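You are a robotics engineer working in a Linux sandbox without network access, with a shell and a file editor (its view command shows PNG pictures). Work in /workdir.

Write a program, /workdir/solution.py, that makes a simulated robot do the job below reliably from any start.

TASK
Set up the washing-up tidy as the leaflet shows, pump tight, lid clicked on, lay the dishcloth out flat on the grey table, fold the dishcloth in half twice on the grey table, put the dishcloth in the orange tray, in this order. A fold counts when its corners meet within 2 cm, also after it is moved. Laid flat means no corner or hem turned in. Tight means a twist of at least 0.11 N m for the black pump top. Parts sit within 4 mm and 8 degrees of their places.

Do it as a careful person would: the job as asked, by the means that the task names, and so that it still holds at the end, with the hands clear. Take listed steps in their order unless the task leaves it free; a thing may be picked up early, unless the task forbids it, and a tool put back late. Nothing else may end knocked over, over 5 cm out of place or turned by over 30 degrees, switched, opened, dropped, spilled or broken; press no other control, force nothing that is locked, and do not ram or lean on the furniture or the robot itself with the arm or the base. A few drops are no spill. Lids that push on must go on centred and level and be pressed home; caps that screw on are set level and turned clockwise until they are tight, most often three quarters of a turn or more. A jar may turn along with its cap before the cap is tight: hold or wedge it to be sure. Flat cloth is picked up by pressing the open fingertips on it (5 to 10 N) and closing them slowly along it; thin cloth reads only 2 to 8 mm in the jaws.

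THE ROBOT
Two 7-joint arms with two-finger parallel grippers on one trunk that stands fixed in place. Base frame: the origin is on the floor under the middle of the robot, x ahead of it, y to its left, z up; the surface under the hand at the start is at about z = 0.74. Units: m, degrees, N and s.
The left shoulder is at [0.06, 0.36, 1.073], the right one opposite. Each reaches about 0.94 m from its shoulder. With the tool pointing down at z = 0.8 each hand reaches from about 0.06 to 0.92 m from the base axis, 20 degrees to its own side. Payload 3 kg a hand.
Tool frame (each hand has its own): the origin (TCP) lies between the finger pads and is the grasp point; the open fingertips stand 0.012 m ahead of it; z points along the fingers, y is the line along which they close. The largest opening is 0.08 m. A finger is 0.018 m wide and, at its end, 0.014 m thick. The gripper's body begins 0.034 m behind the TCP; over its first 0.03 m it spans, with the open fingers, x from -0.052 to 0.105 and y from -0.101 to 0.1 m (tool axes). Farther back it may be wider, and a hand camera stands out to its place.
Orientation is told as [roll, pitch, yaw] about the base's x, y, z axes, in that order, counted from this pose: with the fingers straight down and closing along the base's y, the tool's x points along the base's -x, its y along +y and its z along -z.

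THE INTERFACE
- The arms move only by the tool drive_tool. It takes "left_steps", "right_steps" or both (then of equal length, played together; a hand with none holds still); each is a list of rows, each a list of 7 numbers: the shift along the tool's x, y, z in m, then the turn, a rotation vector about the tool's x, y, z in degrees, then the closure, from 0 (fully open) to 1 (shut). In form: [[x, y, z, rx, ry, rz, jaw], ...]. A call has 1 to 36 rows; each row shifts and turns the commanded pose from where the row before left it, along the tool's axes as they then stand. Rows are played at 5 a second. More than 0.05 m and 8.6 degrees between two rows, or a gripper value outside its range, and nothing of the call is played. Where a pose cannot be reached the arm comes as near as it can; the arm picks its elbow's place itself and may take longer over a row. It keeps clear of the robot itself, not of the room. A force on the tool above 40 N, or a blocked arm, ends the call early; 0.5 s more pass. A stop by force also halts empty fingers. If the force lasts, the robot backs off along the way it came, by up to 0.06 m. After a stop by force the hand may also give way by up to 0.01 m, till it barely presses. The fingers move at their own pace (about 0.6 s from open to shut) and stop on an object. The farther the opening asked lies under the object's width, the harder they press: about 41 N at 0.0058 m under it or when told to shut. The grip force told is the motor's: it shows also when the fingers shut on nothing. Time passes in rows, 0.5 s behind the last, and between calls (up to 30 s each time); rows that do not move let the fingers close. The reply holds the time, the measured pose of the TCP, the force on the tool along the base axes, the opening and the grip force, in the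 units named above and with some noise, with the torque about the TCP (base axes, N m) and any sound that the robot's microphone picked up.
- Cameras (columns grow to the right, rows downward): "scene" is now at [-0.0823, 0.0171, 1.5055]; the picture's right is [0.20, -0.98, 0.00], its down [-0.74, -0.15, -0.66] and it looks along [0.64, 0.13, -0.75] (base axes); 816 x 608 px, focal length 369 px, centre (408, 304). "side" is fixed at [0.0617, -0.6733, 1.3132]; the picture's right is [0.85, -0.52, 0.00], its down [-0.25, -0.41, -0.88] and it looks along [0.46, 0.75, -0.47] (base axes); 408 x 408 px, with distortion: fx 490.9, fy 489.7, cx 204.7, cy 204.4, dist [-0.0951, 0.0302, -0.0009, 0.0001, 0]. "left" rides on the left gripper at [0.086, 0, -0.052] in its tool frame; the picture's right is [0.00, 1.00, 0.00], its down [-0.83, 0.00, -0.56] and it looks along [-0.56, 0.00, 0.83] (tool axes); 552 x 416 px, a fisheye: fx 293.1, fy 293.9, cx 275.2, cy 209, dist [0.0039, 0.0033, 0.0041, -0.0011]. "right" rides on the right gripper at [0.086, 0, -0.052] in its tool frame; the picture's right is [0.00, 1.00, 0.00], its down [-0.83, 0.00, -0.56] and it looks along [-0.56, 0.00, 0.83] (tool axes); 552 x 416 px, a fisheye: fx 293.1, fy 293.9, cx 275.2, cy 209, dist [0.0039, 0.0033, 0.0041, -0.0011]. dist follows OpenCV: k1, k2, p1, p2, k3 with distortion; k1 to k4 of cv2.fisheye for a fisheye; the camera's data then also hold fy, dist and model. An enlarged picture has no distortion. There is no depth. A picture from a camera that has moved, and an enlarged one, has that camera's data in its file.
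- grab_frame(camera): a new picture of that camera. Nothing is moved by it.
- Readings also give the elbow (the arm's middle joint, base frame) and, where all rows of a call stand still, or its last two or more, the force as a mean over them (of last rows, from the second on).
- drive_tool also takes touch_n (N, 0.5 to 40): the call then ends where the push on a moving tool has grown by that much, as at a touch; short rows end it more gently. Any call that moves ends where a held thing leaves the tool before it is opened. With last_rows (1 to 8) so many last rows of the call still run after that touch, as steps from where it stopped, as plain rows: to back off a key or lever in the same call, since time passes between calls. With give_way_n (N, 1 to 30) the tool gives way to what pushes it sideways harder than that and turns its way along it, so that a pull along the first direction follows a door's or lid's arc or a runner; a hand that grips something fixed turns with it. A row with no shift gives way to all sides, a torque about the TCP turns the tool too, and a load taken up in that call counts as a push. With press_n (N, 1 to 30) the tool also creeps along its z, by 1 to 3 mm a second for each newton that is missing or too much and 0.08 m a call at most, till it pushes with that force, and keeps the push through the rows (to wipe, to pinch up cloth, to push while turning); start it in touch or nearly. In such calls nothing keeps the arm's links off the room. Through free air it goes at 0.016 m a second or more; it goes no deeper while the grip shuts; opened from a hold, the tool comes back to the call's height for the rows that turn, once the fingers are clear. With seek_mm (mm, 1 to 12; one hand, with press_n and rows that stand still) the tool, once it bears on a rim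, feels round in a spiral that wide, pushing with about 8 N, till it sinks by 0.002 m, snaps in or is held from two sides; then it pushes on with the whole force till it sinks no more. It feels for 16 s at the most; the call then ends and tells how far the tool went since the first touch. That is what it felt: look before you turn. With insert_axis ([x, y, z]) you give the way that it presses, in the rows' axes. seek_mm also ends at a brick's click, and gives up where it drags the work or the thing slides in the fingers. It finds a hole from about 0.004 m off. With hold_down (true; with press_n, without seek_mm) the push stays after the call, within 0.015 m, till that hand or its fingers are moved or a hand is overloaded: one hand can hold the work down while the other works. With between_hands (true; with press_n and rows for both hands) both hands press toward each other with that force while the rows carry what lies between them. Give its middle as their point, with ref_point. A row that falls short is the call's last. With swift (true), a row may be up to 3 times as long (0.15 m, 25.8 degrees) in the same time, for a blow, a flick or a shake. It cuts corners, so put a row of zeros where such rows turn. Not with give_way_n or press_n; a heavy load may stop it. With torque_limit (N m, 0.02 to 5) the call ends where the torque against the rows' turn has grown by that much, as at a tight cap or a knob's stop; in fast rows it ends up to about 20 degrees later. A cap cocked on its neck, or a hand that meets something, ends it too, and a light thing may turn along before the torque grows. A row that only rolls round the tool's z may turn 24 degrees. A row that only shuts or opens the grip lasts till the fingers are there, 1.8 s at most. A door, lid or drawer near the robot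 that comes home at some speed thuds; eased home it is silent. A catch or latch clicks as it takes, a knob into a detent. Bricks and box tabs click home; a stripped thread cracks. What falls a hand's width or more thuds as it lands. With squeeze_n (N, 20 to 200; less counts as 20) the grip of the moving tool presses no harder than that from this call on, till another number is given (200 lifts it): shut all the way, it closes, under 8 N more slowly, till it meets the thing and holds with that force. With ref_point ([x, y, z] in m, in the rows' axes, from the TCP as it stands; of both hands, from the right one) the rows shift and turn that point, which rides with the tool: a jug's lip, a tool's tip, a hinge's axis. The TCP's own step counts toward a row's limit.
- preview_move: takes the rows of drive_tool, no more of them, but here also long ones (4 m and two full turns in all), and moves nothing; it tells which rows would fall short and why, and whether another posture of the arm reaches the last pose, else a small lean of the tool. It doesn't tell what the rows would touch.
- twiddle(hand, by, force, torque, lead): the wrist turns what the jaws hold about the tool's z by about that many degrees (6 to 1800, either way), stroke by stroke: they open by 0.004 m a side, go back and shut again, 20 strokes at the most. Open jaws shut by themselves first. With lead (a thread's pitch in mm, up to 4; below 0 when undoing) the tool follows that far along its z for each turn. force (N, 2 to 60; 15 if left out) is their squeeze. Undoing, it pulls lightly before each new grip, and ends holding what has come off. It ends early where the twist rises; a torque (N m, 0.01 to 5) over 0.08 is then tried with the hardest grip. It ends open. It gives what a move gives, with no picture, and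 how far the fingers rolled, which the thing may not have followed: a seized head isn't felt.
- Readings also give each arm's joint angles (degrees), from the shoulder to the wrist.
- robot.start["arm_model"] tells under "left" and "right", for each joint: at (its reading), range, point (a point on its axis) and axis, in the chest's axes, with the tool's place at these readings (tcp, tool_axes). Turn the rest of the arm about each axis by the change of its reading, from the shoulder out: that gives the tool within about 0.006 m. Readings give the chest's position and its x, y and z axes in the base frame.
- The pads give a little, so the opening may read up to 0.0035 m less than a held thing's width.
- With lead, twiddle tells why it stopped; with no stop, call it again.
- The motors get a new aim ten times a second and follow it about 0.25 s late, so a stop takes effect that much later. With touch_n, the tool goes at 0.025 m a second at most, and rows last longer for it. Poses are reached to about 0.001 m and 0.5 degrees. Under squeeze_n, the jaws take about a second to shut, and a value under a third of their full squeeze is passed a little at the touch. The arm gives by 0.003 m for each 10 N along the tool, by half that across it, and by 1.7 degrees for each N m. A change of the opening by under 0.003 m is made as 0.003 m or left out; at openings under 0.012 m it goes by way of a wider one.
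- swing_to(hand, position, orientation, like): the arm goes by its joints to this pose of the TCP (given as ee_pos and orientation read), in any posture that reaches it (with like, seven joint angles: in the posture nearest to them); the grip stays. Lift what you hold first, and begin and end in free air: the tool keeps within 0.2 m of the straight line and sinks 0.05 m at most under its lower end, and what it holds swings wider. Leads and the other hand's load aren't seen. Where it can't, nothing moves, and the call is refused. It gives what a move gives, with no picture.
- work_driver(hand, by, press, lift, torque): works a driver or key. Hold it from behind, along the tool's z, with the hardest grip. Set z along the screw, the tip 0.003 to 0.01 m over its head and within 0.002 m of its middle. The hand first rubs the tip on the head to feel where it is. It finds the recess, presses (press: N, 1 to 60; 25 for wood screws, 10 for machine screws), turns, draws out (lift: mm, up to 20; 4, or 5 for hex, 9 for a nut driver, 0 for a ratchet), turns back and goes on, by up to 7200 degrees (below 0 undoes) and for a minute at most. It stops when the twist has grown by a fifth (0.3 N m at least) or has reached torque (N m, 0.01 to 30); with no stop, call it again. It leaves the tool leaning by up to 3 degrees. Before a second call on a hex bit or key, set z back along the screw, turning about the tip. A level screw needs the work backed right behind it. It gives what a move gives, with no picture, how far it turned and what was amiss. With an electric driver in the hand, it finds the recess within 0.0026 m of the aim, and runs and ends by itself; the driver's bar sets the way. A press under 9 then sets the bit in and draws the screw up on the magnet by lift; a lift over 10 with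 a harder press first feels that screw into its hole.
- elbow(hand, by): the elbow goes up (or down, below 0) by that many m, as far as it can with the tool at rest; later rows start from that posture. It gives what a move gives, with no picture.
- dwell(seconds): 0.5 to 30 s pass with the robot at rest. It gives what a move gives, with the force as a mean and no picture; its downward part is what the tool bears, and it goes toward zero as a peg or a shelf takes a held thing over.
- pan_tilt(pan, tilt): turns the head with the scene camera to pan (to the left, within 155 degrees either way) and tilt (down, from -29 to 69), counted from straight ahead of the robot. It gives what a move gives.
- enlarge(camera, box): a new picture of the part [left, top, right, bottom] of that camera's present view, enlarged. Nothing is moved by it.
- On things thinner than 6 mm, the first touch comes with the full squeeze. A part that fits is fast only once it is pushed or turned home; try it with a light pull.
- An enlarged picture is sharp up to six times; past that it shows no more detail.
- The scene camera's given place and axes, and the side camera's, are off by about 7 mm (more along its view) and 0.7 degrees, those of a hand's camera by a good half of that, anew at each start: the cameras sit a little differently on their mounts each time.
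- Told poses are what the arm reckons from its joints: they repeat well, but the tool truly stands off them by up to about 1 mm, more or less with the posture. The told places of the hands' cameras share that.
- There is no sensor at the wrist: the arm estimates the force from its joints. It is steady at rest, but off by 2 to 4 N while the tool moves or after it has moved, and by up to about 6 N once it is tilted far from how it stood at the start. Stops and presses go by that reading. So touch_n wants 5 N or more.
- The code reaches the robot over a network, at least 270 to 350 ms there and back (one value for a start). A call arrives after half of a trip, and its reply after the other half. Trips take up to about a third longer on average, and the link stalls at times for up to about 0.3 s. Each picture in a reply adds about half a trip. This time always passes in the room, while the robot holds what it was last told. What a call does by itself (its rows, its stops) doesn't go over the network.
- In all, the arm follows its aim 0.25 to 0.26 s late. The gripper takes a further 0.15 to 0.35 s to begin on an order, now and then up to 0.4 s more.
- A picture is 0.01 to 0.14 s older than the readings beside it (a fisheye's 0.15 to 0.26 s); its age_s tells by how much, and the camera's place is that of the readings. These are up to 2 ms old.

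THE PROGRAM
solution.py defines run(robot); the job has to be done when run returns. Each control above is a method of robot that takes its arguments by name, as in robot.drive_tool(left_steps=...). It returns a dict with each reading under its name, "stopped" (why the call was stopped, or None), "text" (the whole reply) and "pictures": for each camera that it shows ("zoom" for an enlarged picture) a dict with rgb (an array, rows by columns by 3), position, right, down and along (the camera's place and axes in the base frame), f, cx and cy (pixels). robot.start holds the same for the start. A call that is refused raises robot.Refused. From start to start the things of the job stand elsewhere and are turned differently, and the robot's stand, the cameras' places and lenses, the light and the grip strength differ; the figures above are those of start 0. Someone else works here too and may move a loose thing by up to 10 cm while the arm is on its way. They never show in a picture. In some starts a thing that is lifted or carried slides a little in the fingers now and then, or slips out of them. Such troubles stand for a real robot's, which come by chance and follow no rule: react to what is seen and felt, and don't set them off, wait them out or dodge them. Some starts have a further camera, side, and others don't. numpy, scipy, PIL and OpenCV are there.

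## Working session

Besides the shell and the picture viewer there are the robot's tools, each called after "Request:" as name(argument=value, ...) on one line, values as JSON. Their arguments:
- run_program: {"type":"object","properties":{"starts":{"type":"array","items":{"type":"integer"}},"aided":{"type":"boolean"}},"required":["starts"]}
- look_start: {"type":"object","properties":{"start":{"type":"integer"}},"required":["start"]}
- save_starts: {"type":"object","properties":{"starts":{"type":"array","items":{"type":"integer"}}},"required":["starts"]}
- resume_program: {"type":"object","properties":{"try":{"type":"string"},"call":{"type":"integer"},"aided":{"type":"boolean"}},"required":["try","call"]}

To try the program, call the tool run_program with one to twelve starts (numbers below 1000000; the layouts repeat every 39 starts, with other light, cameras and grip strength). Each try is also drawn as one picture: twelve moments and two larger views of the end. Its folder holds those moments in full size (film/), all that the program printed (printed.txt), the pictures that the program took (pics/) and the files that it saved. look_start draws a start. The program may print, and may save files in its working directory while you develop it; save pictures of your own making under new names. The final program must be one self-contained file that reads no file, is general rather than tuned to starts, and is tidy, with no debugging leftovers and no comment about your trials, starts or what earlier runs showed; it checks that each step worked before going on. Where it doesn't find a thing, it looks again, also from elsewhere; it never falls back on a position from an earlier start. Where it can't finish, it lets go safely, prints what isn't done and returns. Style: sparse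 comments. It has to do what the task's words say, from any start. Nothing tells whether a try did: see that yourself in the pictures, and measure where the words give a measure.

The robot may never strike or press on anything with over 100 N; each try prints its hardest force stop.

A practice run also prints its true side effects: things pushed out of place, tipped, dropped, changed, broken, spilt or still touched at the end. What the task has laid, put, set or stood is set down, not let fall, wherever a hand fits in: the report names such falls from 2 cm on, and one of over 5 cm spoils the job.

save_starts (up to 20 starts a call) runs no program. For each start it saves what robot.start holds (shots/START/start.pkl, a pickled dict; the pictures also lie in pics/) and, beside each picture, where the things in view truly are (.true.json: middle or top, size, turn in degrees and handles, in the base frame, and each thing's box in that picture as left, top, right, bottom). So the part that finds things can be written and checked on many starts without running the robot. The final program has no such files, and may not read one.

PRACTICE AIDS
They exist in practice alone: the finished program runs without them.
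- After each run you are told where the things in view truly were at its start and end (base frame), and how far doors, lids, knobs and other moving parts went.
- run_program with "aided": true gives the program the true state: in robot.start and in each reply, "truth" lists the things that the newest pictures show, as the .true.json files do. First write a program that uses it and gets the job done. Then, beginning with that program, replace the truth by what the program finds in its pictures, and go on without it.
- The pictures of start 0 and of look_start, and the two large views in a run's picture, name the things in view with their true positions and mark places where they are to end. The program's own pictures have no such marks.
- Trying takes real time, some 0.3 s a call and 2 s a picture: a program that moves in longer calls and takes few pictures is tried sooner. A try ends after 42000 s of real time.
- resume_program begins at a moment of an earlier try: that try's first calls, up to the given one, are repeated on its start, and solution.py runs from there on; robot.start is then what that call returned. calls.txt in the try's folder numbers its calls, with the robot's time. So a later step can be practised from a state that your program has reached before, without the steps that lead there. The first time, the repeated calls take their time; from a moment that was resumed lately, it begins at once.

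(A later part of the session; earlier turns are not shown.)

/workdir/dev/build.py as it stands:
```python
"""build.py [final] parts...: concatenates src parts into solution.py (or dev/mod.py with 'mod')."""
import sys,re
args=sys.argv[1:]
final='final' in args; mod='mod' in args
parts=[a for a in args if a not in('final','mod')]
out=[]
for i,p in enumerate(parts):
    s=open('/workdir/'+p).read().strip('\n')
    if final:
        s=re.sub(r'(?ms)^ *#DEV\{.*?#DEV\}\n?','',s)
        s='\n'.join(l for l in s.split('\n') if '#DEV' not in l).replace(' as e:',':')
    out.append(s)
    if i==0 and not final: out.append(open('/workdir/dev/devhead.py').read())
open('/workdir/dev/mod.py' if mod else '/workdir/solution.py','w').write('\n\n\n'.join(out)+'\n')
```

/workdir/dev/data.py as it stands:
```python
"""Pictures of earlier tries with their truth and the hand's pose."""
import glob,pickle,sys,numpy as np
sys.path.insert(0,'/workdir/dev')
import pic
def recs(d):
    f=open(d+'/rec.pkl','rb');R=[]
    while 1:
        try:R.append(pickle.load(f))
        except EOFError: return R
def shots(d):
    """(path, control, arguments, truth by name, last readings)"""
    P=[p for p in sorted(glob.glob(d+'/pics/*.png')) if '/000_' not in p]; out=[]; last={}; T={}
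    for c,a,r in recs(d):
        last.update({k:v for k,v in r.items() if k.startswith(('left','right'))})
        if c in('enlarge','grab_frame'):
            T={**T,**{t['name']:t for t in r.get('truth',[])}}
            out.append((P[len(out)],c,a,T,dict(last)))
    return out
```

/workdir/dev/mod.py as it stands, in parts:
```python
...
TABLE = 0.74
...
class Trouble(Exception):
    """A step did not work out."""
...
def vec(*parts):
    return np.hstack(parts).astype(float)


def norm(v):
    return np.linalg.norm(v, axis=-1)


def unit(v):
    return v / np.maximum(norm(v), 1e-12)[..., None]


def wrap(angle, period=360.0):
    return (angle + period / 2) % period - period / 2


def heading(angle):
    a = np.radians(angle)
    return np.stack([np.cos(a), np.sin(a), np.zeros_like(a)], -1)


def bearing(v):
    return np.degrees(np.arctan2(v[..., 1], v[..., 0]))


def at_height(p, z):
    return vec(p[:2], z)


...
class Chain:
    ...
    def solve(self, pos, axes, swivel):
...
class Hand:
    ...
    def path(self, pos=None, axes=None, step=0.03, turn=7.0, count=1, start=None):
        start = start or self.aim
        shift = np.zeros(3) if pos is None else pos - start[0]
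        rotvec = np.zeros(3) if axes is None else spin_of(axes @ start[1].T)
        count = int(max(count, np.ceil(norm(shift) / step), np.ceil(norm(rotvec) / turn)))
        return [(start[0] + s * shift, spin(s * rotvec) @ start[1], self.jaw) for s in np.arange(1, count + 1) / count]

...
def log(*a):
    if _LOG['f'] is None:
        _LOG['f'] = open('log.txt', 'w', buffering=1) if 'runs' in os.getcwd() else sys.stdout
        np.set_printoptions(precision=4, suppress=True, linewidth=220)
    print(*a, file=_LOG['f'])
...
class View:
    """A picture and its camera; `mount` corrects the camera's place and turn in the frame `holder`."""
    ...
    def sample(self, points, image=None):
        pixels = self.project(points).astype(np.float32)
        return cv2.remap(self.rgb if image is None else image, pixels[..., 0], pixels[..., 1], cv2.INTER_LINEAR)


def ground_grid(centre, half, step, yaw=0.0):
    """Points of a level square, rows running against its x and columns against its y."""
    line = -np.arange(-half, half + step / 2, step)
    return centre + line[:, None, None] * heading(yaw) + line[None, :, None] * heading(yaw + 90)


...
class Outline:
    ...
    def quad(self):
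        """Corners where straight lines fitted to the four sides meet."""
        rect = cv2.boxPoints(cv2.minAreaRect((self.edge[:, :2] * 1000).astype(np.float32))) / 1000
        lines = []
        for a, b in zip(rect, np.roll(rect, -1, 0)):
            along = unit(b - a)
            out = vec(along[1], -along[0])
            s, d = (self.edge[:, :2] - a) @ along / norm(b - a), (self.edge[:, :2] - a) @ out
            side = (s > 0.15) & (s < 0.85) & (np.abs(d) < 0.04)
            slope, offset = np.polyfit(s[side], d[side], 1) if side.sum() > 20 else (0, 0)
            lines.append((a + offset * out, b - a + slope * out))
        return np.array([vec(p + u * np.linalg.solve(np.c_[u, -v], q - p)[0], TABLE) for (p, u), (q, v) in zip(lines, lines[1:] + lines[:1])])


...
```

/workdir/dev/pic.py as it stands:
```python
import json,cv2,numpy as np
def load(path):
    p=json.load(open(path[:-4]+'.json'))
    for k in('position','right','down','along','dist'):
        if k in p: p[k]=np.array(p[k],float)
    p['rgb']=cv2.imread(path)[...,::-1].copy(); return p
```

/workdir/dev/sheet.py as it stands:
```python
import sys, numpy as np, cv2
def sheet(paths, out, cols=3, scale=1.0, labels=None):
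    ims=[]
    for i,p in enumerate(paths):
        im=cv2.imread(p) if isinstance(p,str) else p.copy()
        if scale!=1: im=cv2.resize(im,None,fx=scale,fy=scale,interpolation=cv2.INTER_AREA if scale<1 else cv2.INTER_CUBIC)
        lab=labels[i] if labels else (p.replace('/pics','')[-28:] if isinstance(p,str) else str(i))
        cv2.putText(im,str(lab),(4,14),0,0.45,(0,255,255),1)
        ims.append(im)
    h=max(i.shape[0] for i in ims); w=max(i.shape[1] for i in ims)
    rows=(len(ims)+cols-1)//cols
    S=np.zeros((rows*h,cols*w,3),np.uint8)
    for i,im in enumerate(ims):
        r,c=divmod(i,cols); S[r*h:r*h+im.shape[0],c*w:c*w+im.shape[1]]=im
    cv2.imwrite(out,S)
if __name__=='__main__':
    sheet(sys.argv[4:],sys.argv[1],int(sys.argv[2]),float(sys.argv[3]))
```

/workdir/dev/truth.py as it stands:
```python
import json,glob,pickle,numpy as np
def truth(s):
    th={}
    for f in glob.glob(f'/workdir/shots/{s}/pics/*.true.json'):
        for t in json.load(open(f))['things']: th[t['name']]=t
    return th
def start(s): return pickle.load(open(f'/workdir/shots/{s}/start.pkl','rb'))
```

View /workdir/dev/v/a.png

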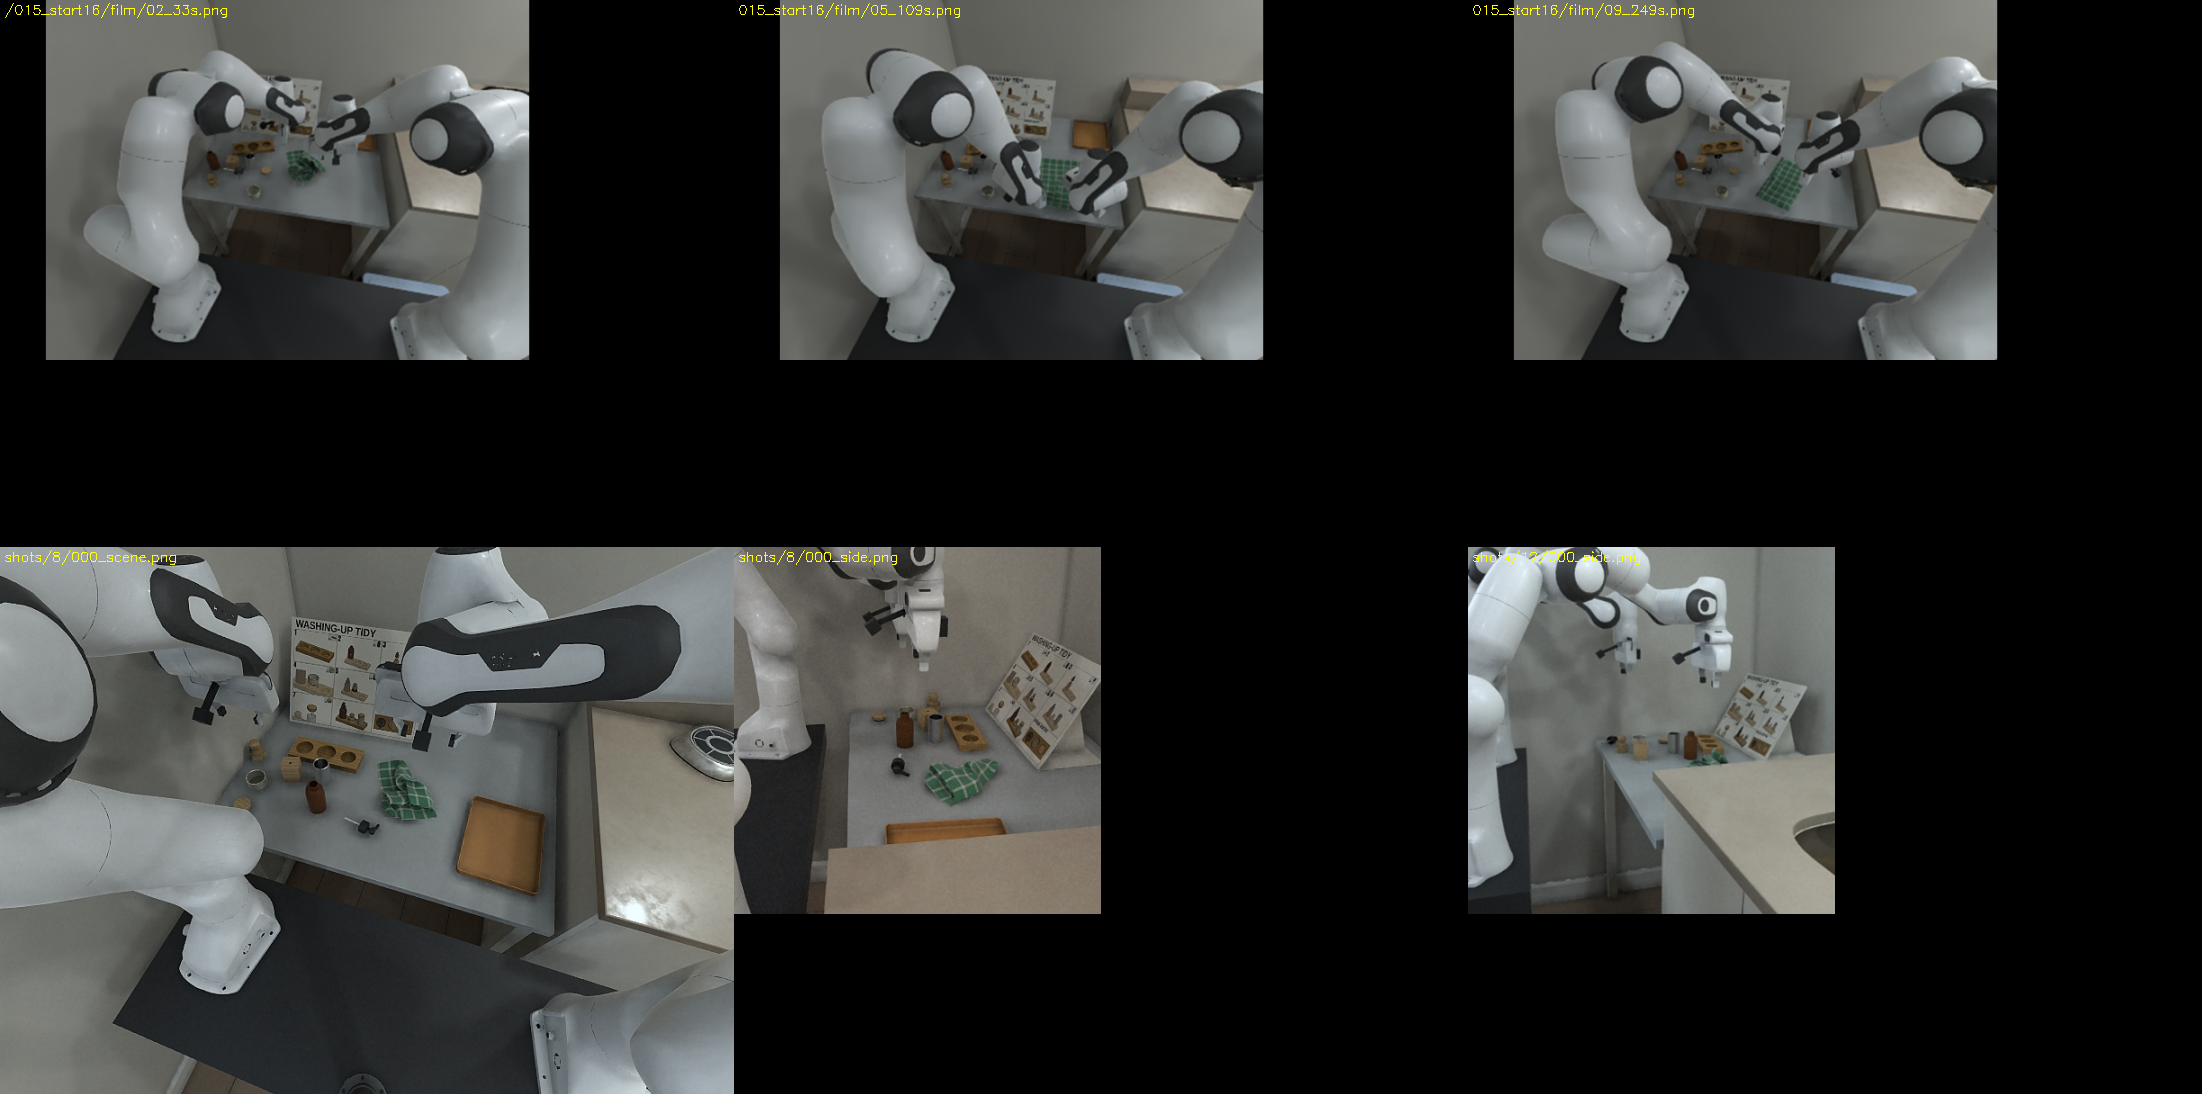

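```bash
cd /workdir; python3 - <<'E'
import sys; sys.path.insert(0,'dev')
import cv2,glob,numpy as np,pic
from mod import *
from sheet import sheet
from truth import truth
ims=[]
for s in (4,13,19,5,7,10):
    T=truth(s); t=T['grey table']['top']
    v=View(pic.load(f'shots/{s}/pics/000_scene.png'))
    ims.append(v.sample(ground_grid(vec(t[0]-0.05,t[1]-0.13,TABLE),0.33,0.0016))[...,::-1].astype(np.uint8))
sheet(ims,'dev/v/a.png',3,1.0,[4,13,19,5,7,10])
print(truth(4)['dishcloth'],truth(4)['orange tray'])
print(cv2.imread(sorted(glob.glob('runs/015_start16/pics/*zoom*.png'))[0]).shape, [cv2.imread(f).shape for f in sorted(glob.glob('runs/015_start16/pics/*zoom*.png'))[:4]])
E
grep -n -B1 -A8 'tray cost' runs/015_start4/log.txt | cut -c1-200 | head -20
```

```text
{'name': 'dishcloth', 'centre': [0.666, 0.116, 0.757], 'corners': [[0.766, 0.08, 0.749], [0.768, 0.213, 0.741], [0.606, 0.176, 0.765], [0.625, 0.034, 0.764]], 'top_z': 0.799, 'own_corners': [[0.64, 0.135, 0.741], [0.625, 0.034, 0.764], [0.656, 0.018, 0.752], [0.768, 0.213, 0.741]], 'lies_open': 0.3, 'box': [13, 200, 119, 290]} {'name': 'orange tray', 'centre': [0.574, -0.051, 0.751], 'size': [0.19, 0.24, 0.022], 'yaw': -97.0, 'tilt': 0, 'foot_top_z': [0.74, 0.762], 'box': [-62, 117, 33, 257]}
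(552, 552, 3) [(552, 552, 3), (608, 816, 3), (552, 552, 3), (608, 816, 3)]
4-  #4 t6.2 drive[1]  R[0.3998,-0.33,1.08] o[-0.2,0.0,-0.2] F[0.1,0.3,-1.9] T[0.0,-0.04,0.09] g0.0300  
5:   tray cost 3.4
6-  #5 t9.2 swing  R[0.4559,-0.0366,0.8299] o[0.0,15.0,-97.1] F[-2.1,0.8,-0.9] T[0.06,-0.28,0.13] g0.0300  
7-  #6 t12.8 drive[3] {'touch_n': 8} R[0.4561,-0.0362,0.76] o[0.0,15.0,-96.9] F[1.6,0.8,-1.2] T[0.08,0.13,0.09] g0.0300  
8-  #7 t14.3 drive[1]  R[0.4561,-0.0362,0.7601] o[0.0,15.0,-96.8] F[1.4,0.8,-0.9] T[0.23,0.14,0.17] g0.0030  
9-   WARN right fine 1.00 room -0.011 [ 28.  78. -32.  46.  52.  64.  85.]
10-  #8 t19.9 drive[20]  R[0.8273,-0.1399,0.7608] o[0.0,14.9,-90.1] F[-0.4,1.1,-2.4] T[-0.07,-0.12,0.06] g0.0030  
11-  #9 t22.0 drive[1]  R[0.8273,-0.1397,0.7609] o[0.0,14.9,-90.1] F[-0.6,1.0,-2.6] T[-0.02,-0.18,0.01] g0.0300  
12-  #10 t23.6 drive[4]  R[0.8275,-0.14,0.8605] o[0.0,14.9,-90.1] F[0.8,2.2,-2.9] T[-0.04,0.11,0.08] g0.0300  
13-  #11 t25.8 swing  R[0.6813,0.0582,1.1087] o[-0.1,21.7,-75.2] F[-0.2,-0.2,-1.4] T[0.26,-0.01,-0.02] g0.0300  
```

View /workdir/dev/v/a.png

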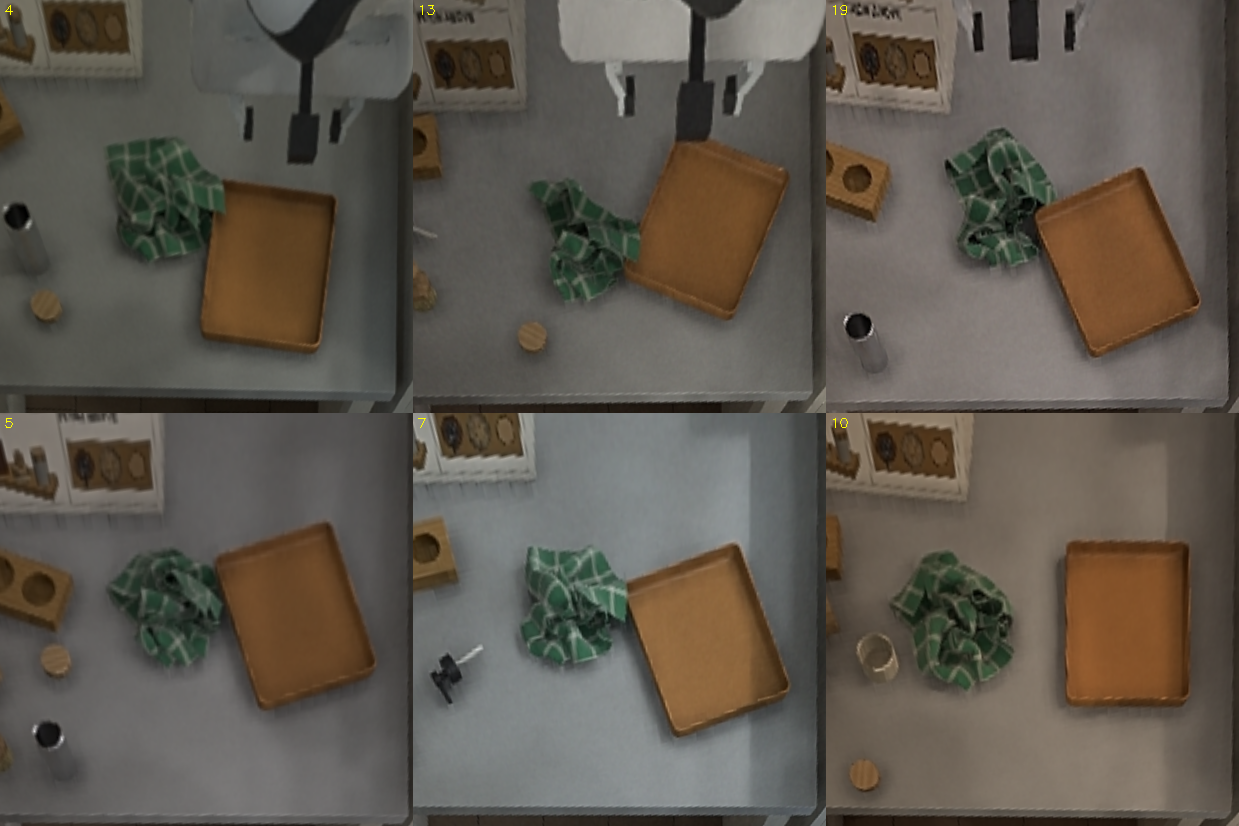

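```bash
cd /workdir; cat > dev/surveys.py <<'E'
"""Cloth survey pictures of earlier tries: (tag, picture, truth)."""
import sys,glob,pickle; sys.path.insert(0,'/workdir/dev')
import data,pic,numpy as np
def surveys(pattern):
    out=[]
    for d in sorted(glob.glob('/workdir/runs/'+pattern)):
        try: S=data.shots(d)
        except Exception as e: print(d,e); continue
        for p,c,a,T,last in S:
            if c=='enlarge' and a['camera'] in('right','left') and 'dishcloth' in T: out.append((d.split('/')[-1][1:].replace('start','')+'/'+p.split('/')[-1][:3],p,T['dishcloth']))
    return out
if __name__=='__main__':
    S=surveys('01[345]_*'); pickle.dump(S,open('/workdir/dev/v/surveys.pkl','wb')); print(len(S))
E
python3 dev/surveys.py; cat > /tmp/a.py <<'E'
import sys; sys.path.insert(0,'/workdir/dev')
from mod import *
import pickle,pic
from sheet import sheet
S=pickle.load(open('/workdir/dev/v/surveys.pkl','rb')); ims=[]
for tag,p,t in S:
    if t['lies_open']<0.985: continue
    C=np.array(t['own_corners']); v=View(pic.load(p))
    u=np.arange(-20,351)/330; w=np.arange(-20,296)/275
    G=(C[0]*(1-u)[:,None,None]+C[3]*u[:,None,None])*(1-w)[None,:,None]+(C[1]*(1-u)[:,None,None]+C[2]*u[:,None,None])*w[None,:,None]; G[...,2]=TABLE+.002
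    im=v.sample(G); r,g,b=np.log(cv2.GaussianBlur(im,(0,0),.7)+6).transpose(2,0,1); tint=g-(r+b)/2; 
    tint-=np.median(tint[:6]); warm=g-r; warm-=np.median(warm[:6])
    print(tag,np.percentile(tint[40:-40,40:-40],[2,10,25,50,75,95]).round(2),np.percentile(warm[40:-40,40:-40],[2,10,25,50,75,95]).round(2))
    ims.append(cv2.cvtColor(np.clip(40+180*tint/np.percentile(tint[40:-40,40:-40],70),0,255).astype(np.uint8),8))
sheet(ims,'/workdir/dev/v/a.png',4,1.2)
E
python3 /tmp/a.py
```

```text
181
14_14/046 [0.04 0.1  0.13 0.32 0.4  0.41] [0.01 0.08 0.12 0.38 0.51 0.52]
15_14/073 [0.04 0.1  0.13 0.32 0.4  0.41] [0.   0.08 0.12 0.38 0.5  0.52]
15_16/106 [0.04 0.1  0.13 0.31 0.39 0.4 ] [0.02 0.09 0.13 0.38 0.51 0.52]
```

View /workdir/dev/v/a.png

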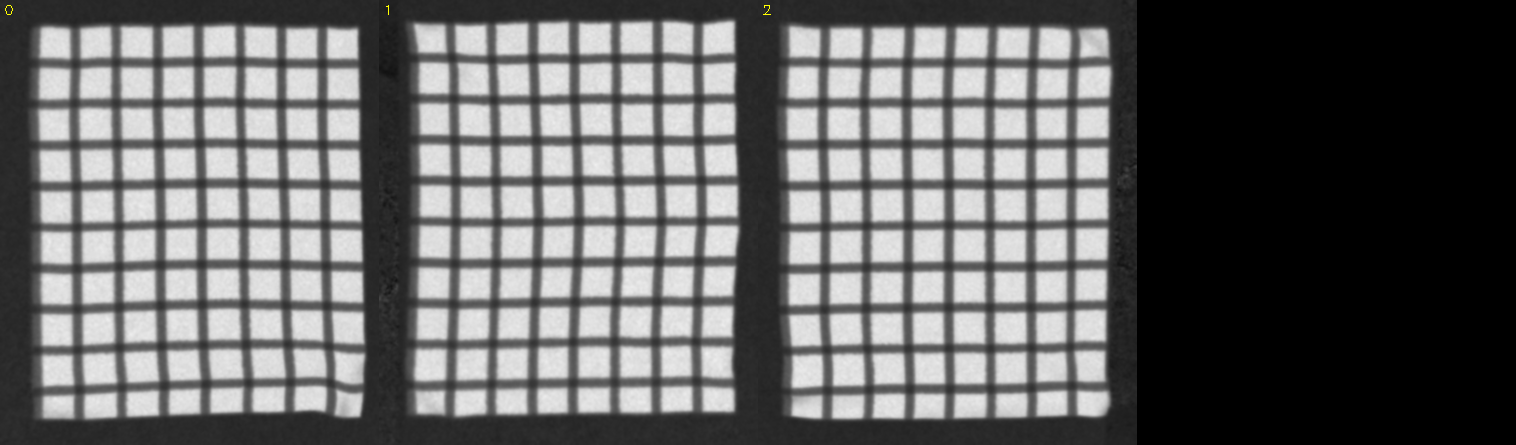

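```bash
cd /workdir; cat > src/e_sheet.py <<'E'
# ---------------------------------------------------------------- seeing the cloth

# The cloth's own frame has x along a short hem and y along a long one; corners are numbered anticlockwise.
CLOTH = vec(0.275, 0.33)
CORNERS = np.array([(0, 0), (1, 0), (1, 1), (0, 1)]) * CLOTH
Tip = namedtuple('Tip', 'pos inward fill')
Corner = namedtuple('Corner', 'pos inward number face misfit')


def disc(radius):
    return cv2.getStructuringElement(cv2.MORPH_ELLIPSE, (2 * radius + 1,) * 2)


def soft(depth):
    return np.clip(depth / 0.003 + 0.5, 0, 1)


def plaid(points):
    """Greenness of the cloth at points of its own frame: 1 in the checks, 0 beside it."""
    inside = soft(CLOTH / 2 - np.abs(points - CLOTH / 2)).prod(-1)
    check = soft(np.abs(wrap(points - (0.002, 0.0313), vec(0.0346, 0.0341))) - 0.0037).prod(-1)
    return (inside * (0.26 + 0.74 * check)).astype(np.float32)


def corner_patch(number, face, line):
    a, b = np.meshgrid(line, line, indexing='ij')[::face]
    return plaid(CORNERS[number] + a[..., None] * heading(90 * number)[:2] + b[..., None] * heading(90 * number + 90)[:2])


class Outline:
    """The cloth as seen from above, in a level picture of 1 mm pixels."""
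    STEP = 0.001

    def __init__(self, view, centre, half=0.3):
        self.grid = ground_grid(at_height(centre, TABLE + 0.003), half, self.STEP)
        self.image = view.sample(self.grid)
        red, green, blue = np.log(cv2.GaussianBlur(self.image, (0, 0), 0.9) + 6).transpose(2, 0, 1)
        tint, warmth = green - (red + blue) / 2, green - red
        grey = (np.abs(tint - 0.015) < 0.05) & (np.abs(warmth) < 0.25) & (green > 3.5)
        tint, warmth = tint - np.median(tint[grey]), warmth - np.median(warmth[grey])
        checks = cv2.morphologyEx(((tint > 0.17) & (warmth > 0.15)).astype(np.uint8), cv2.MORPH_OPEN, disc(1))
        if checks.sum() < 2000:
            raise Trouble('the dishcloth is not in view')
        mask = cv2.dilate(checks, disc(10)) & (tint > 0.05) & (warmth > 0.03)
        mask = cv2.morphologyEx(cv2.morphologyEx(mask, cv2.MORPH_CLOSE, disc(4)), cv2.MORPH_OPEN, disc(2))
        contour = max(cv2.findContours(mask, cv2.RETR_EXTERNAL, cv2.CHAIN_APPROX_NONE)[0], key=cv2.contourArea)
        self.mask = cv2.drawContours(np.zeros_like(mask), [contour], 0, 1, -1)
        self.green = np.clip(tint / np.percentile(tint[checks > 0], 50), 0, 1) * cv2.dilate(self.mask, disc(3))
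        self.green = self.green.astype(np.float32)
        self.index = contour[:, 0, 1], contour[:, 0, 0]
        self.edge = self.grid[self.index]
        self.area = self.mask.sum() * self.STEP ** 2
        self.centre = self.grid[self.mask > 0].mean(0)

    def at(self, points, image=None):
        pixels = ((self.grid[0, 0] - points) / self.STEP).astype(np.float32)
        return cv2.remap(self.green if image is None else image, pixels[..., 1], pixels[..., 0], cv2.INTER_LINEAR)

    def tips(self):
        kernel = disc(20).astype(np.float32)
        fill = cv2.filter2D(self.mask.astype(np.float32), -1, kernel / kernel.sum())[self.index]
        tips = []
        for i in np.flatnonzero((fill <= ndimage.minimum_filter1d(fill, 31, mode='wrap')) & (fill < 0.44)):
            near = (self.mask > 0) & (norm(self.grid - self.edge[i]) < 0.025)
            if all(norm(self.edge[i] - tip.pos) > 0.015 for tip in tips):
                tips.append(Tip(self.edge[i], bearing(self.grid[near].mean(0) - self.edge[i]), fill[i]))
        return tips

    def corner(self, tip):
        """The corner of the pattern that looks most like this tip."""
        line, search = np.arange(-10, 53) * self.STEP, np.arange(-20, 59) * self.STEP
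        weight = (1 / (1 + (np.hypot(*np.meshgrid(line, line)) / 0.05) ** 4)).astype(np.float32)
        kinds = [(number, face, corner_patch(number, face, line)) for number in range(4) for face in (1, -1)]
        found = []
        for inward in tip.inward + np.arange(-24, 25, 3):
            a, b = heading(inward - 45), heading(inward + 45)
            seen = self.at(tip.pos + search[:, None, None] * a + search[None, :, None] * b)
            for number, face, patch in kinds:
                misfit, _, (j, i), _ = cv2.minMaxLoc(cv2.matchTemplate(seen, patch, cv2.TM_SQDIFF, mask=weight))
                pos = tip.pos + (search[i] - line[0]) * a + (search[j] - line[0]) * b
                found.append(Corner(pos, inward, number, face, np.sqrt(max(misfit, 0) / (weight ** 2).sum()) + 0.015 * (face < 0)))
        self.found = found  #DEV
        return min(found, key=lambda c: c.misfit)
E
python3 dev/build.py mod src/a_core.py src/b_room.py src/c_view.py src/e_sheet.py; cat > /tmp/b.py <<'E'
import sys; sys.path.insert(0,'/workdir/dev')
from mod import *
import pickle,pic,time
S=pickle.load(open('/workdir/dev/v/surveys.pkl','rb')); R=[]; t0=time.time()
for tag,p,t in S:
    if not tag.startswith(('15','14')): continue
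    C=np.array(t['own_corners']); v=View(pic.load(p))
    if norm(C[:,None]-C).max()<0.12: continue
    D=norm(C[:,None]-C)+np.eye(4)
    if D.min(1).max()<0.08: continue
    o=Outline(v,np.array(t['centre']))
    for tip in o.tips():
        c=o.corner(tip); d=norm((C-c.pos)[:,:2]); k=d.argmin()
        other=min(f.misfit for f in o.found if f.number%2!=c.number%2)
        im=o.at(c.pos+np.arange(-25,75)[:,None,None]*.001*heading(c.inward-45)+np.arange(-25,75)[None,:,None]*.001*heading(c.inward+45),o.image)
        R.append((c.misfit,tag,c.number,c.face,k,d[k],C[k,2]-.741,other,im))
print(time.time()-t0,len(R)); R.sort(key=lambda r:r[0]); pickle.dump(R,open('/tmp/R.pkl','wb'))
for lo in np.arange(0.06,0.40,0.02):
    Q=[r for r in R if lo<=r[0]<lo+.02]
    true=[r for r in Q if r[5]<.012]
    print('%.2f n=%d true=%d right id=%d right type=%d facedown=%d margin %.3f'%(lo,len(Q),len(true),sum(r[2]==r[4] for r in true),sum(r[2]%2==r[4]%2 for r in true),sum(r[3]<0 for r in true),np.median([r[7]-r[0] for r in true]) if true else 0))
E
python3 /tmp/b.py
```

```text
142.27226638793945 676
0.06 n=21 true=21 right id=21 right type=21 facedown=0 margin 0.026
0.08 n=49 true=47 right id=45 right type=45 facedown=0 margin 0.024
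0.10 n=22 true=18 right id=16 right type=16 facedown=1 margin 0.020
0.12 n=29 true=27 right id=21 right type=22 facedown=0 margin 0.025
0.14 n=24 true=18 right id=11 right type=12 facedown=2 margin 0.017
0.16 n=24 true=15 right id=9 right type=12 facedown=1 margin 0.021
0.18 n=21 true=11 right id=4 right type=7 facedown=2 margin 0.016
0.20 n=31 true=14 right id=9 right type=11 facedown=3 margin 0.014
0.22 n=36 true=17 right id=7 right type=9 facedown=10 margin 0.011
0.24 n=41 true=9 right id=2 right type=5 facedown=6 margin 0.010
0.26 n=50 true=16 right id=2 right type=9 facedown=2 margin 0.011
0.28 n=58 true=5 right id=1 right type=1 facedown=1 margin 0.003
0.30 n=109 true=11 right id=3 right type=4 facedown=2 margin 0.019
0.32 n=80 true=5 right id=0 right type=2 facedown=3 margin 0.015
0.34 n=38 true=2 right id=0 right type=1 facedown=1 margin 0.012
0.36 n=22 true=3 right id=0 right type=0 facedown=0 margin 0.008
0.38 n=11 true=2 right id=1 right type=1 facedown=0 margin 0.013
```

```bash
cd /workdir; cat > /tmp/c.py <<'E'
import sys; sys.path.insert(0,'/workdir/dev')
import pickle,cv2,numpy as np
from sheet import sheet
R=pickle.load(open('/tmp/R.pkl','rb'))
Q=[r for r in R if r[0]<0.10 and (r[5]>.012 or r[2]!=r[4])]+[r for r in R if 0.10<=r[0]<0.19]
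ims=[]
for r in Q[:112]:
    im=cv2.resize(np.clip(r[8][...,::-1]*1.4,0,255).astype(np.uint8),None,fx=1.25,fy=1.25)
    ok=r[5]<.012
    cv2.putText(im,'%d%s %s z%d'%(r[2],"'"*(r[3]<0),'=%d'%r[4] if ok else 'no%d'%(r[5]*1000),r[6]*1000),(2,120),0,.42,(0,255,0) if ok and r[2]==r[4] else (0,0,255),1)
    ims.append(im)
sheet(ims,'/workdir/dev/v/a.png',14,1,['%d %s'%(r[0]*1000,r[1]) for r in Q])
E
python3 /tmp/c.py
```

```text
(no output)
```

View /workdir/dev/v/a.png

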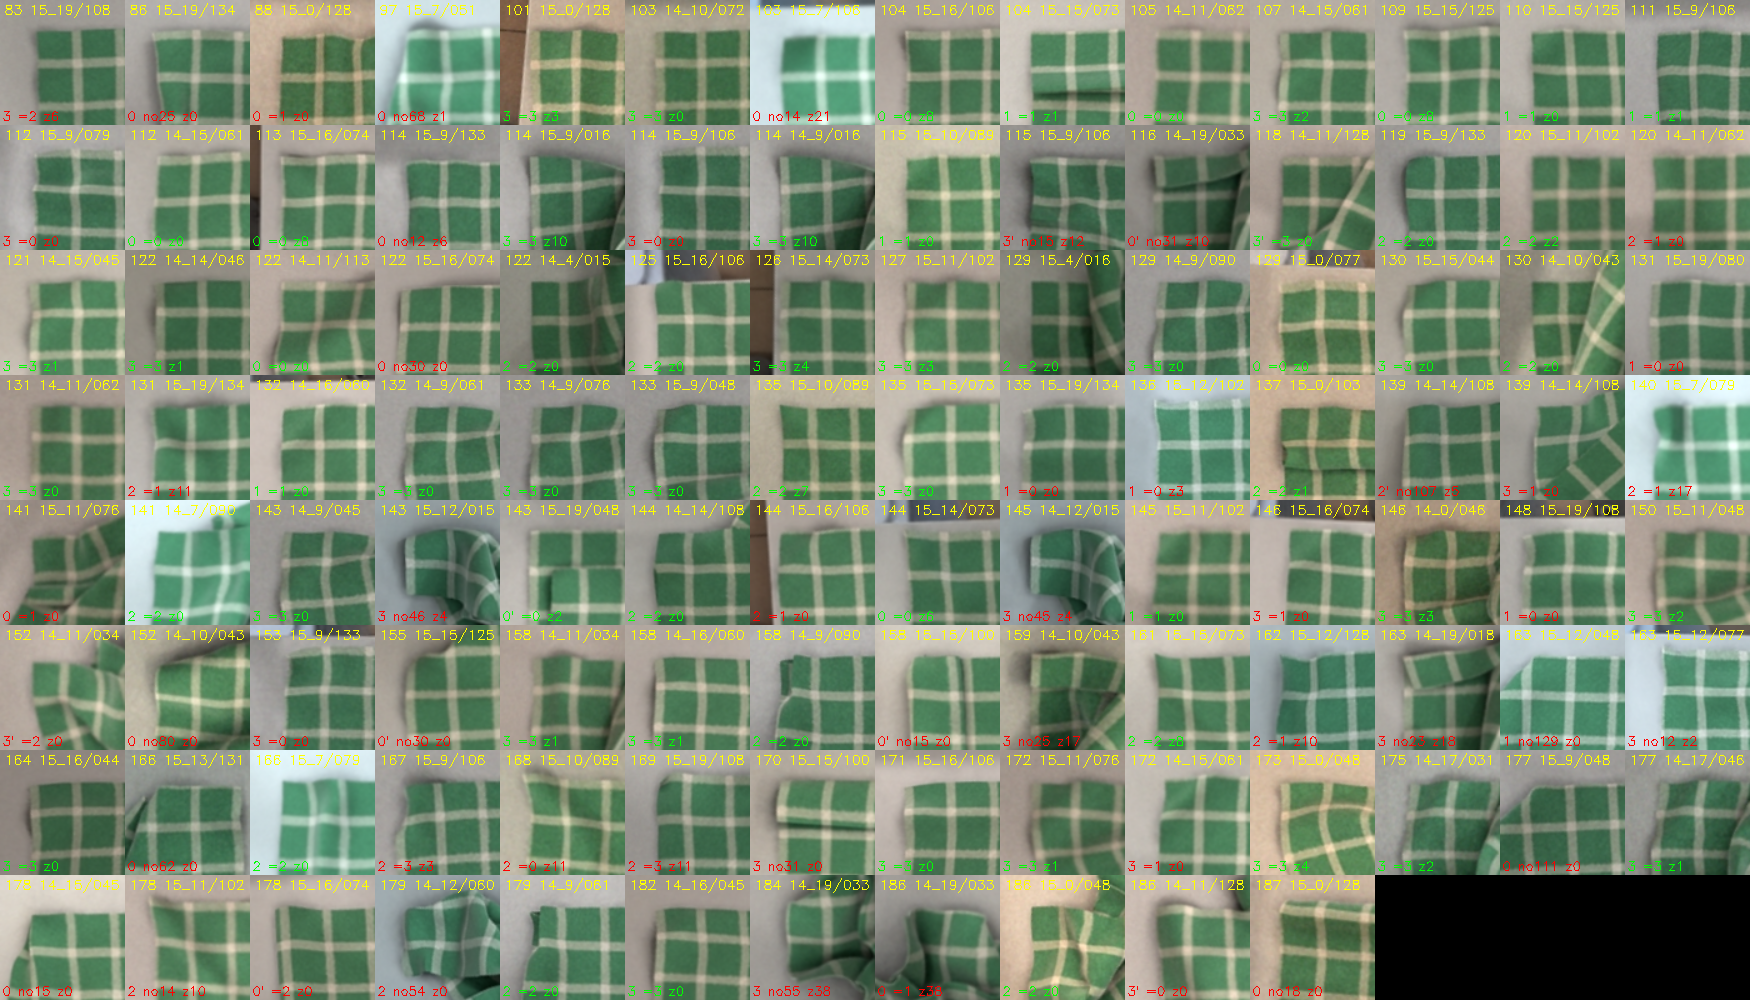

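```bash
cd /workdir; cat >> src/e_sheet.py <<'E'

    def quad(self):
        """Corners where straight lines fitted to the four sides meet."""
        rect = cv2.boxPoints(cv2.minAreaRect((self.edge[:, :2] * 1000).astype(np.float32))) / 1000
        lines = []
        for a, b in zip(rect, np.roll(rect, -1, 0)):
            along = unit(b - a)
            out = vec(along[1], -along[0])
            s, d = (self.edge[:, :2] - a) @ along / norm(b - a), (self.edge[:, :2] - a) @ out
            side = (s > 0.15) & (s < 0.85) & (np.abs(d) < 0.04)
            slope, offset = np.polyfit(s[side], d[side], 1) if side.sum() > 20 else (0, 0)
            lines.append((a + offset * out, b - a + slope * out))
        return np.array([vec(p + u * np.linalg.solve(np.c_[u, -v], q - p)[0], TABLE) for (p, u), (q, v) in zip(lines, lines[1:] + lines[:1])])


class Sheet:
    """The whole pattern laid over the picture, bent a little to fit."""

    def __init__(self, outline):
        self.outline = outline
        self.points = np.stack(np.meshgrid(*(np.arange(-0.016, side + 0.016, 0.002) for side in CLOTH), indexing='ij'), -1)
        self.pattern = plaid(self.points)
        smooth = cv2.GaussianBlur(outline.green, (0, 0), 1.5)
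        slope = np.gradient(smooth, axis=0) + 1j * np.gradient(smooth, axis=1)
        weave = np.degrees(np.angle((slope ** 4).sum())) / 4
        found = []
        for yaw in weave + np.arange(0, 360, 90):
            grid = ground_grid(outline.centre, 0.26, 0.002, yaw + 180)
            misfit, _, (j, i), _ = cv2.minMaxLoc(cv2.matchTemplate(outline.at(grid, smooth), self.pattern, cv2.TM_SQDIFF))
            terms = np.zeros((10, 2))
            terms[1:3] = np.array([heading(yaw)[:2], heading(yaw + 90)[:2]]) * 0.15
            terms[0] = grid[i, j, :2] + (CLOTH / 2 - self.points[0, 0]) @ terms[1:3] / 0.15
            found.append((misfit, terms))
        self.misfit, self.terms = min((self.bend(terms, smooth) for _, terms in sorted(found, key=lambda f: f[0])[:2]), key=lambda f: f[0])
        self.seen = outline.at(self.place(self.points))

    @staticmethod
    def powers(points):
        x, y = np.moveaxis((points - CLOTH / 2) / 0.15, -1, 0)
        return np.stack([x ** (n - k) * y ** k for n in range(4) for k in range(n + 1)], -1)

    def place(self, points, terms=None):
        flat = self.powers(np.asarray(points)) @ (self.terms if terms is None else terms)
        return np.concatenate([flat, np.full(flat.shape[:-1] + (1,), TABLE)], -1)

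    def bend(self, terms, smooth):
        powers = self.powers(self.points).reshape(-1, 10)
        stiffness = np.diag(np.repeat([0, 1e5, 1e5, 3e5, 3e5, 3e5, 6e5, 6e5, 6e5, 6e5], 2))
        slopes = [-g / self.outline.STEP for g in np.gradient(smooth)]
        start, wanted = terms, cv2.GaussianBlur(self.pattern, (0, 0), 0.7)
        for _ in range(12):
            world = self.place(self.points, terms)
            error = (self.outline.at(world, smooth) - wanted).ravel()
            slope = np.stack([self.outline.at(world, g).ravel() for g in slopes], -1)
            rows = (powers[:, :, None] * slope[:, None, :]).reshape(-1, 20)
            weighted = rows.T / (1 + (error / 0.25) ** 2)
            terms = terms - np.linalg.solve(weighted @ rows + stiffness, weighted @ error + stiffness @ (terms - start).ravel()).reshape(10, 2)
        return np.sqrt(np.mean(error ** 2)), terms

    def missing(self):
        """Area of each corner's check that is not where it should be."""
        gone = (self.pattern > 0.9) & (self.seen < 0.4)
        return np.array([(gone & (norm(self.points - corner) < 0.04)).sum() * 4e-6 for corner in CORNERS])
E
python3 dev/build.py mod src/a_core.py src/b_room.py src/c_view.py src/e_sheet.py; cat > /tmp/b.py <<'E'
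import sys; sys.path.insert(0,'/workdir/dev')
from mod import *
import pickle,pic,time
from sheet import sheet
np.set_printoptions(linewidth=200,suppress=True)
S=pickle.load(open('/workdir/dev/v/surveys.pkl','rb')); ims=[]; L=[]
for tag,p,t in S:
    if not tag.startswith(('15','14')) or t['lies_open']<0.85: continue
    C=np.array(t['own_corners']); v=View(pic.load(p))
    o=Outline(v,np.array(t['centre'])); t0=time.time(); s=Sheet(o)
    d=(C-s.place(CORNERS))[:,:2]*1000; 
    print(tag,t['lies_open'],'misfit %.3f'%s.misfit,'area %.3f'%(o.area/CLOTH.prod()),norm(d-np.median(d,0)).round(),(C[:,2]*1000-741).round(),(s.missing()*1e6).round(),'%.2fs'%(time.time()-t0))
    ims.append(np.clip(np.stack([s.pattern,s.seen,s.seen],-1)*255,0,255).astype(np.uint8)); L.append(tag)
sheet(ims,'/workdir/dev/v/a.png',10,1,L)
E
python3 /tmp/b.py
```

```text
14_10/072 0.94 misfit 0.112 area 0.934 [ 5.  5. 13.  7.] [ 0. 16.  0.  0.] [  0. 216. 332.   0.] 0.54s
14_11/062 0.98 misfit 0.094 area 0.951 [ 1.  6.  3. 10.] [0. 0. 0. 0.] [  0.   4. 276.   0.] 0.51s
14_14/046 1.0 misfit 0.068 area 0.993 [1. 5. 6. 1.] [0. 0. 0. 1.] [ 0.  0. 56.  8.] 0.70s
14_15/045 0.97 misfit 0.101 area 0.994 [ 3.  3. 23.  1.] [0. 0. 0. 1.] [  0.   0. 516.   0.] 0.53s
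14_15/061 0.97 misfit 0.097 area 0.998 [ 3.  4. 16.  3.] [0. 0. 0. 2.] [ 16.  68. 412.   0.] 0.50s
14_16/045 0.98 misfit 0.073 area 0.970 [1. 9. 6. 1.] [0. 0. 0. 0.] [ 0.  0. 96.  4.] 0.54s
14_16/060 0.98 misfit 0.072 area 0.969 [2. 5. 7. 1.] [0. 0. 0. 1.] [  0.   4. 112.   4.] 0.52s
14_7/115 0.96 misfit 0.097 area 1.014 [ 4. 24.  4. 29.] [ 0. 19.  0.  0.] [152. 160.   0. 152.] 0.47s
14_9/045 0.92 misfit 0.190 area 0.954 [ 3.  3. 58. 12.] [0. 0. 2. 0.] [  0.   0. 660.  76.] 0.54s
14_9/061 0.92 misfit 0.188 area 0.951 [ 1.  3. 50. 11.] [0. 0. 0. 0.] [  0. 184. 636.  44.] 0.56s
14_9/076 0.91 misfit 0.187 area 0.946 [ 2.  2. 56. 10.] [0. 0. 0. 0.] [  0. 168. 660.  32.] 0.66s
14_9/090 0.93 misfit 0.178 area 0.955 [ 3.  5. 47.  7.] [0. 0. 0. 0.] [  4. 184. 548.   8.] 0.56s
15_0/077 0.94 misfit 0.104 area 1.008 [ 5.  6.  2. 17.] [0. 0. 0. 1.] [ 28.   0.   0. 352.] 0.62s
15_0/128 0.93 misfit 0.158 area 0.990 [47.  4.  2.  4.] [0. 0. 2. 3.] [572.   0.   8.   0.] 0.53s
15_10/061 0.89 misfit 0.227 area 0.875 [ 8.  3.  6. 69.] [0. 0. 7. 2.] [  0. 128.  28. 572.] 0.48s
15_10/089 0.98 misfit 0.073 area 0.965 [ 3.  2.  7. 15.] [11.  0.  7. 16.] [ 20.   0.   0. 140.] 0.48s
15_11/102 0.98 misfit 0.077 area 0.958 [5. 4. 7. 4.] [10.  0.  2.  3.] [16.  4.  0.  0.] 0.48s
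15_12/102 0.93 misfit 0.146 area 0.956 [ 4.  7.  5. 12.] [3. 9. 8. 7.] [ 16. 224. 204. 288.] 0.47s
15_12/128 0.89 misfit 0.215 area 0.911 [ 6.  4.  4. 35.] [ 2. 10.  9.  4.] [ 60. 168.  48. 572.] 0.48s
15_14/073 0.99 misfit 0.070 area 0.984 [3. 1. 5. 1.] [6. 3. 0. 4.] [8. 4. 0. 4.] 0.55s
15_15/044 0.91 misfit 0.193 area 0.931 [ 3.  0. 36.  0.] [2. 0. 7. 0.] [  0.   0. 660.  32.] 0.52s
15_15/125 0.97 misfit 0.106 area 0.993 [ 1.  2.  1. 53.] [8. 0. 5. 0.] [  0.   0.  80. 480.] 0.48s
15_16/044 0.95 misfit 0.142 area 0.934 [ 2.  6. 25.  6.] [0. 0. 0. 0.] [  0.   0. 432.   0.] 0.57s
15_16/074 0.92 misfit 0.200 area 0.904 [14. 13. 13. 39.] [8. 0. 0. 0.] [  0.   0. 476. 480.] 0.55s
15_16/106 0.99 misfit 0.065 area 0.979 [1. 1. 7. 3.] [8. 0. 0. 0.] [ 0.  8.  0. 24.] 0.49s
15_19/108 0.93 misfit 0.164 area 0.959 [344. 307. 307. 308.] [ 0.  0.  6. 11.] [116.  32. 604.  40.] 0.69s
15_19/134 0.9 misfit 0.227 area 0.919 [268. 270. 267. 271.] [ 0. 11. 10.  0.] [  4.  12. 524. 476.] 0.68s
15_7/079 0.95 misfit 0.117 area 0.998 [ 2.  9.  2. 48.] [ 0. 17.  0.  0.] [  0.  44.   4. 428.] 0.55s
15_7/106 0.98 misfit 0.085 area 1.032 [ 2. 14.  2. 38.] [ 7. 21.  0.  0.] [  0.   4.   0. 240.] 0.61s
15_9/079 0.96 misfit 0.083 area 0.994 [6. 8. 4. 9.] [0. 4. 0. 1.] [60.  0. 64. 72.] 0.53s
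15_9/106 0.89 misfit 0.201 area 0.928 [ 4.  4. 46.  9.] [ 0.  1. 12.  3.] [  8.  48. 616.  40.] 0.47s
15_9/133 0.97 misfit 0.078 area 1.006 [ 4.  7.  4. 32.] [0. 6. 0. 0.] [ 76.   0.   4. 184.] 0.46s
```

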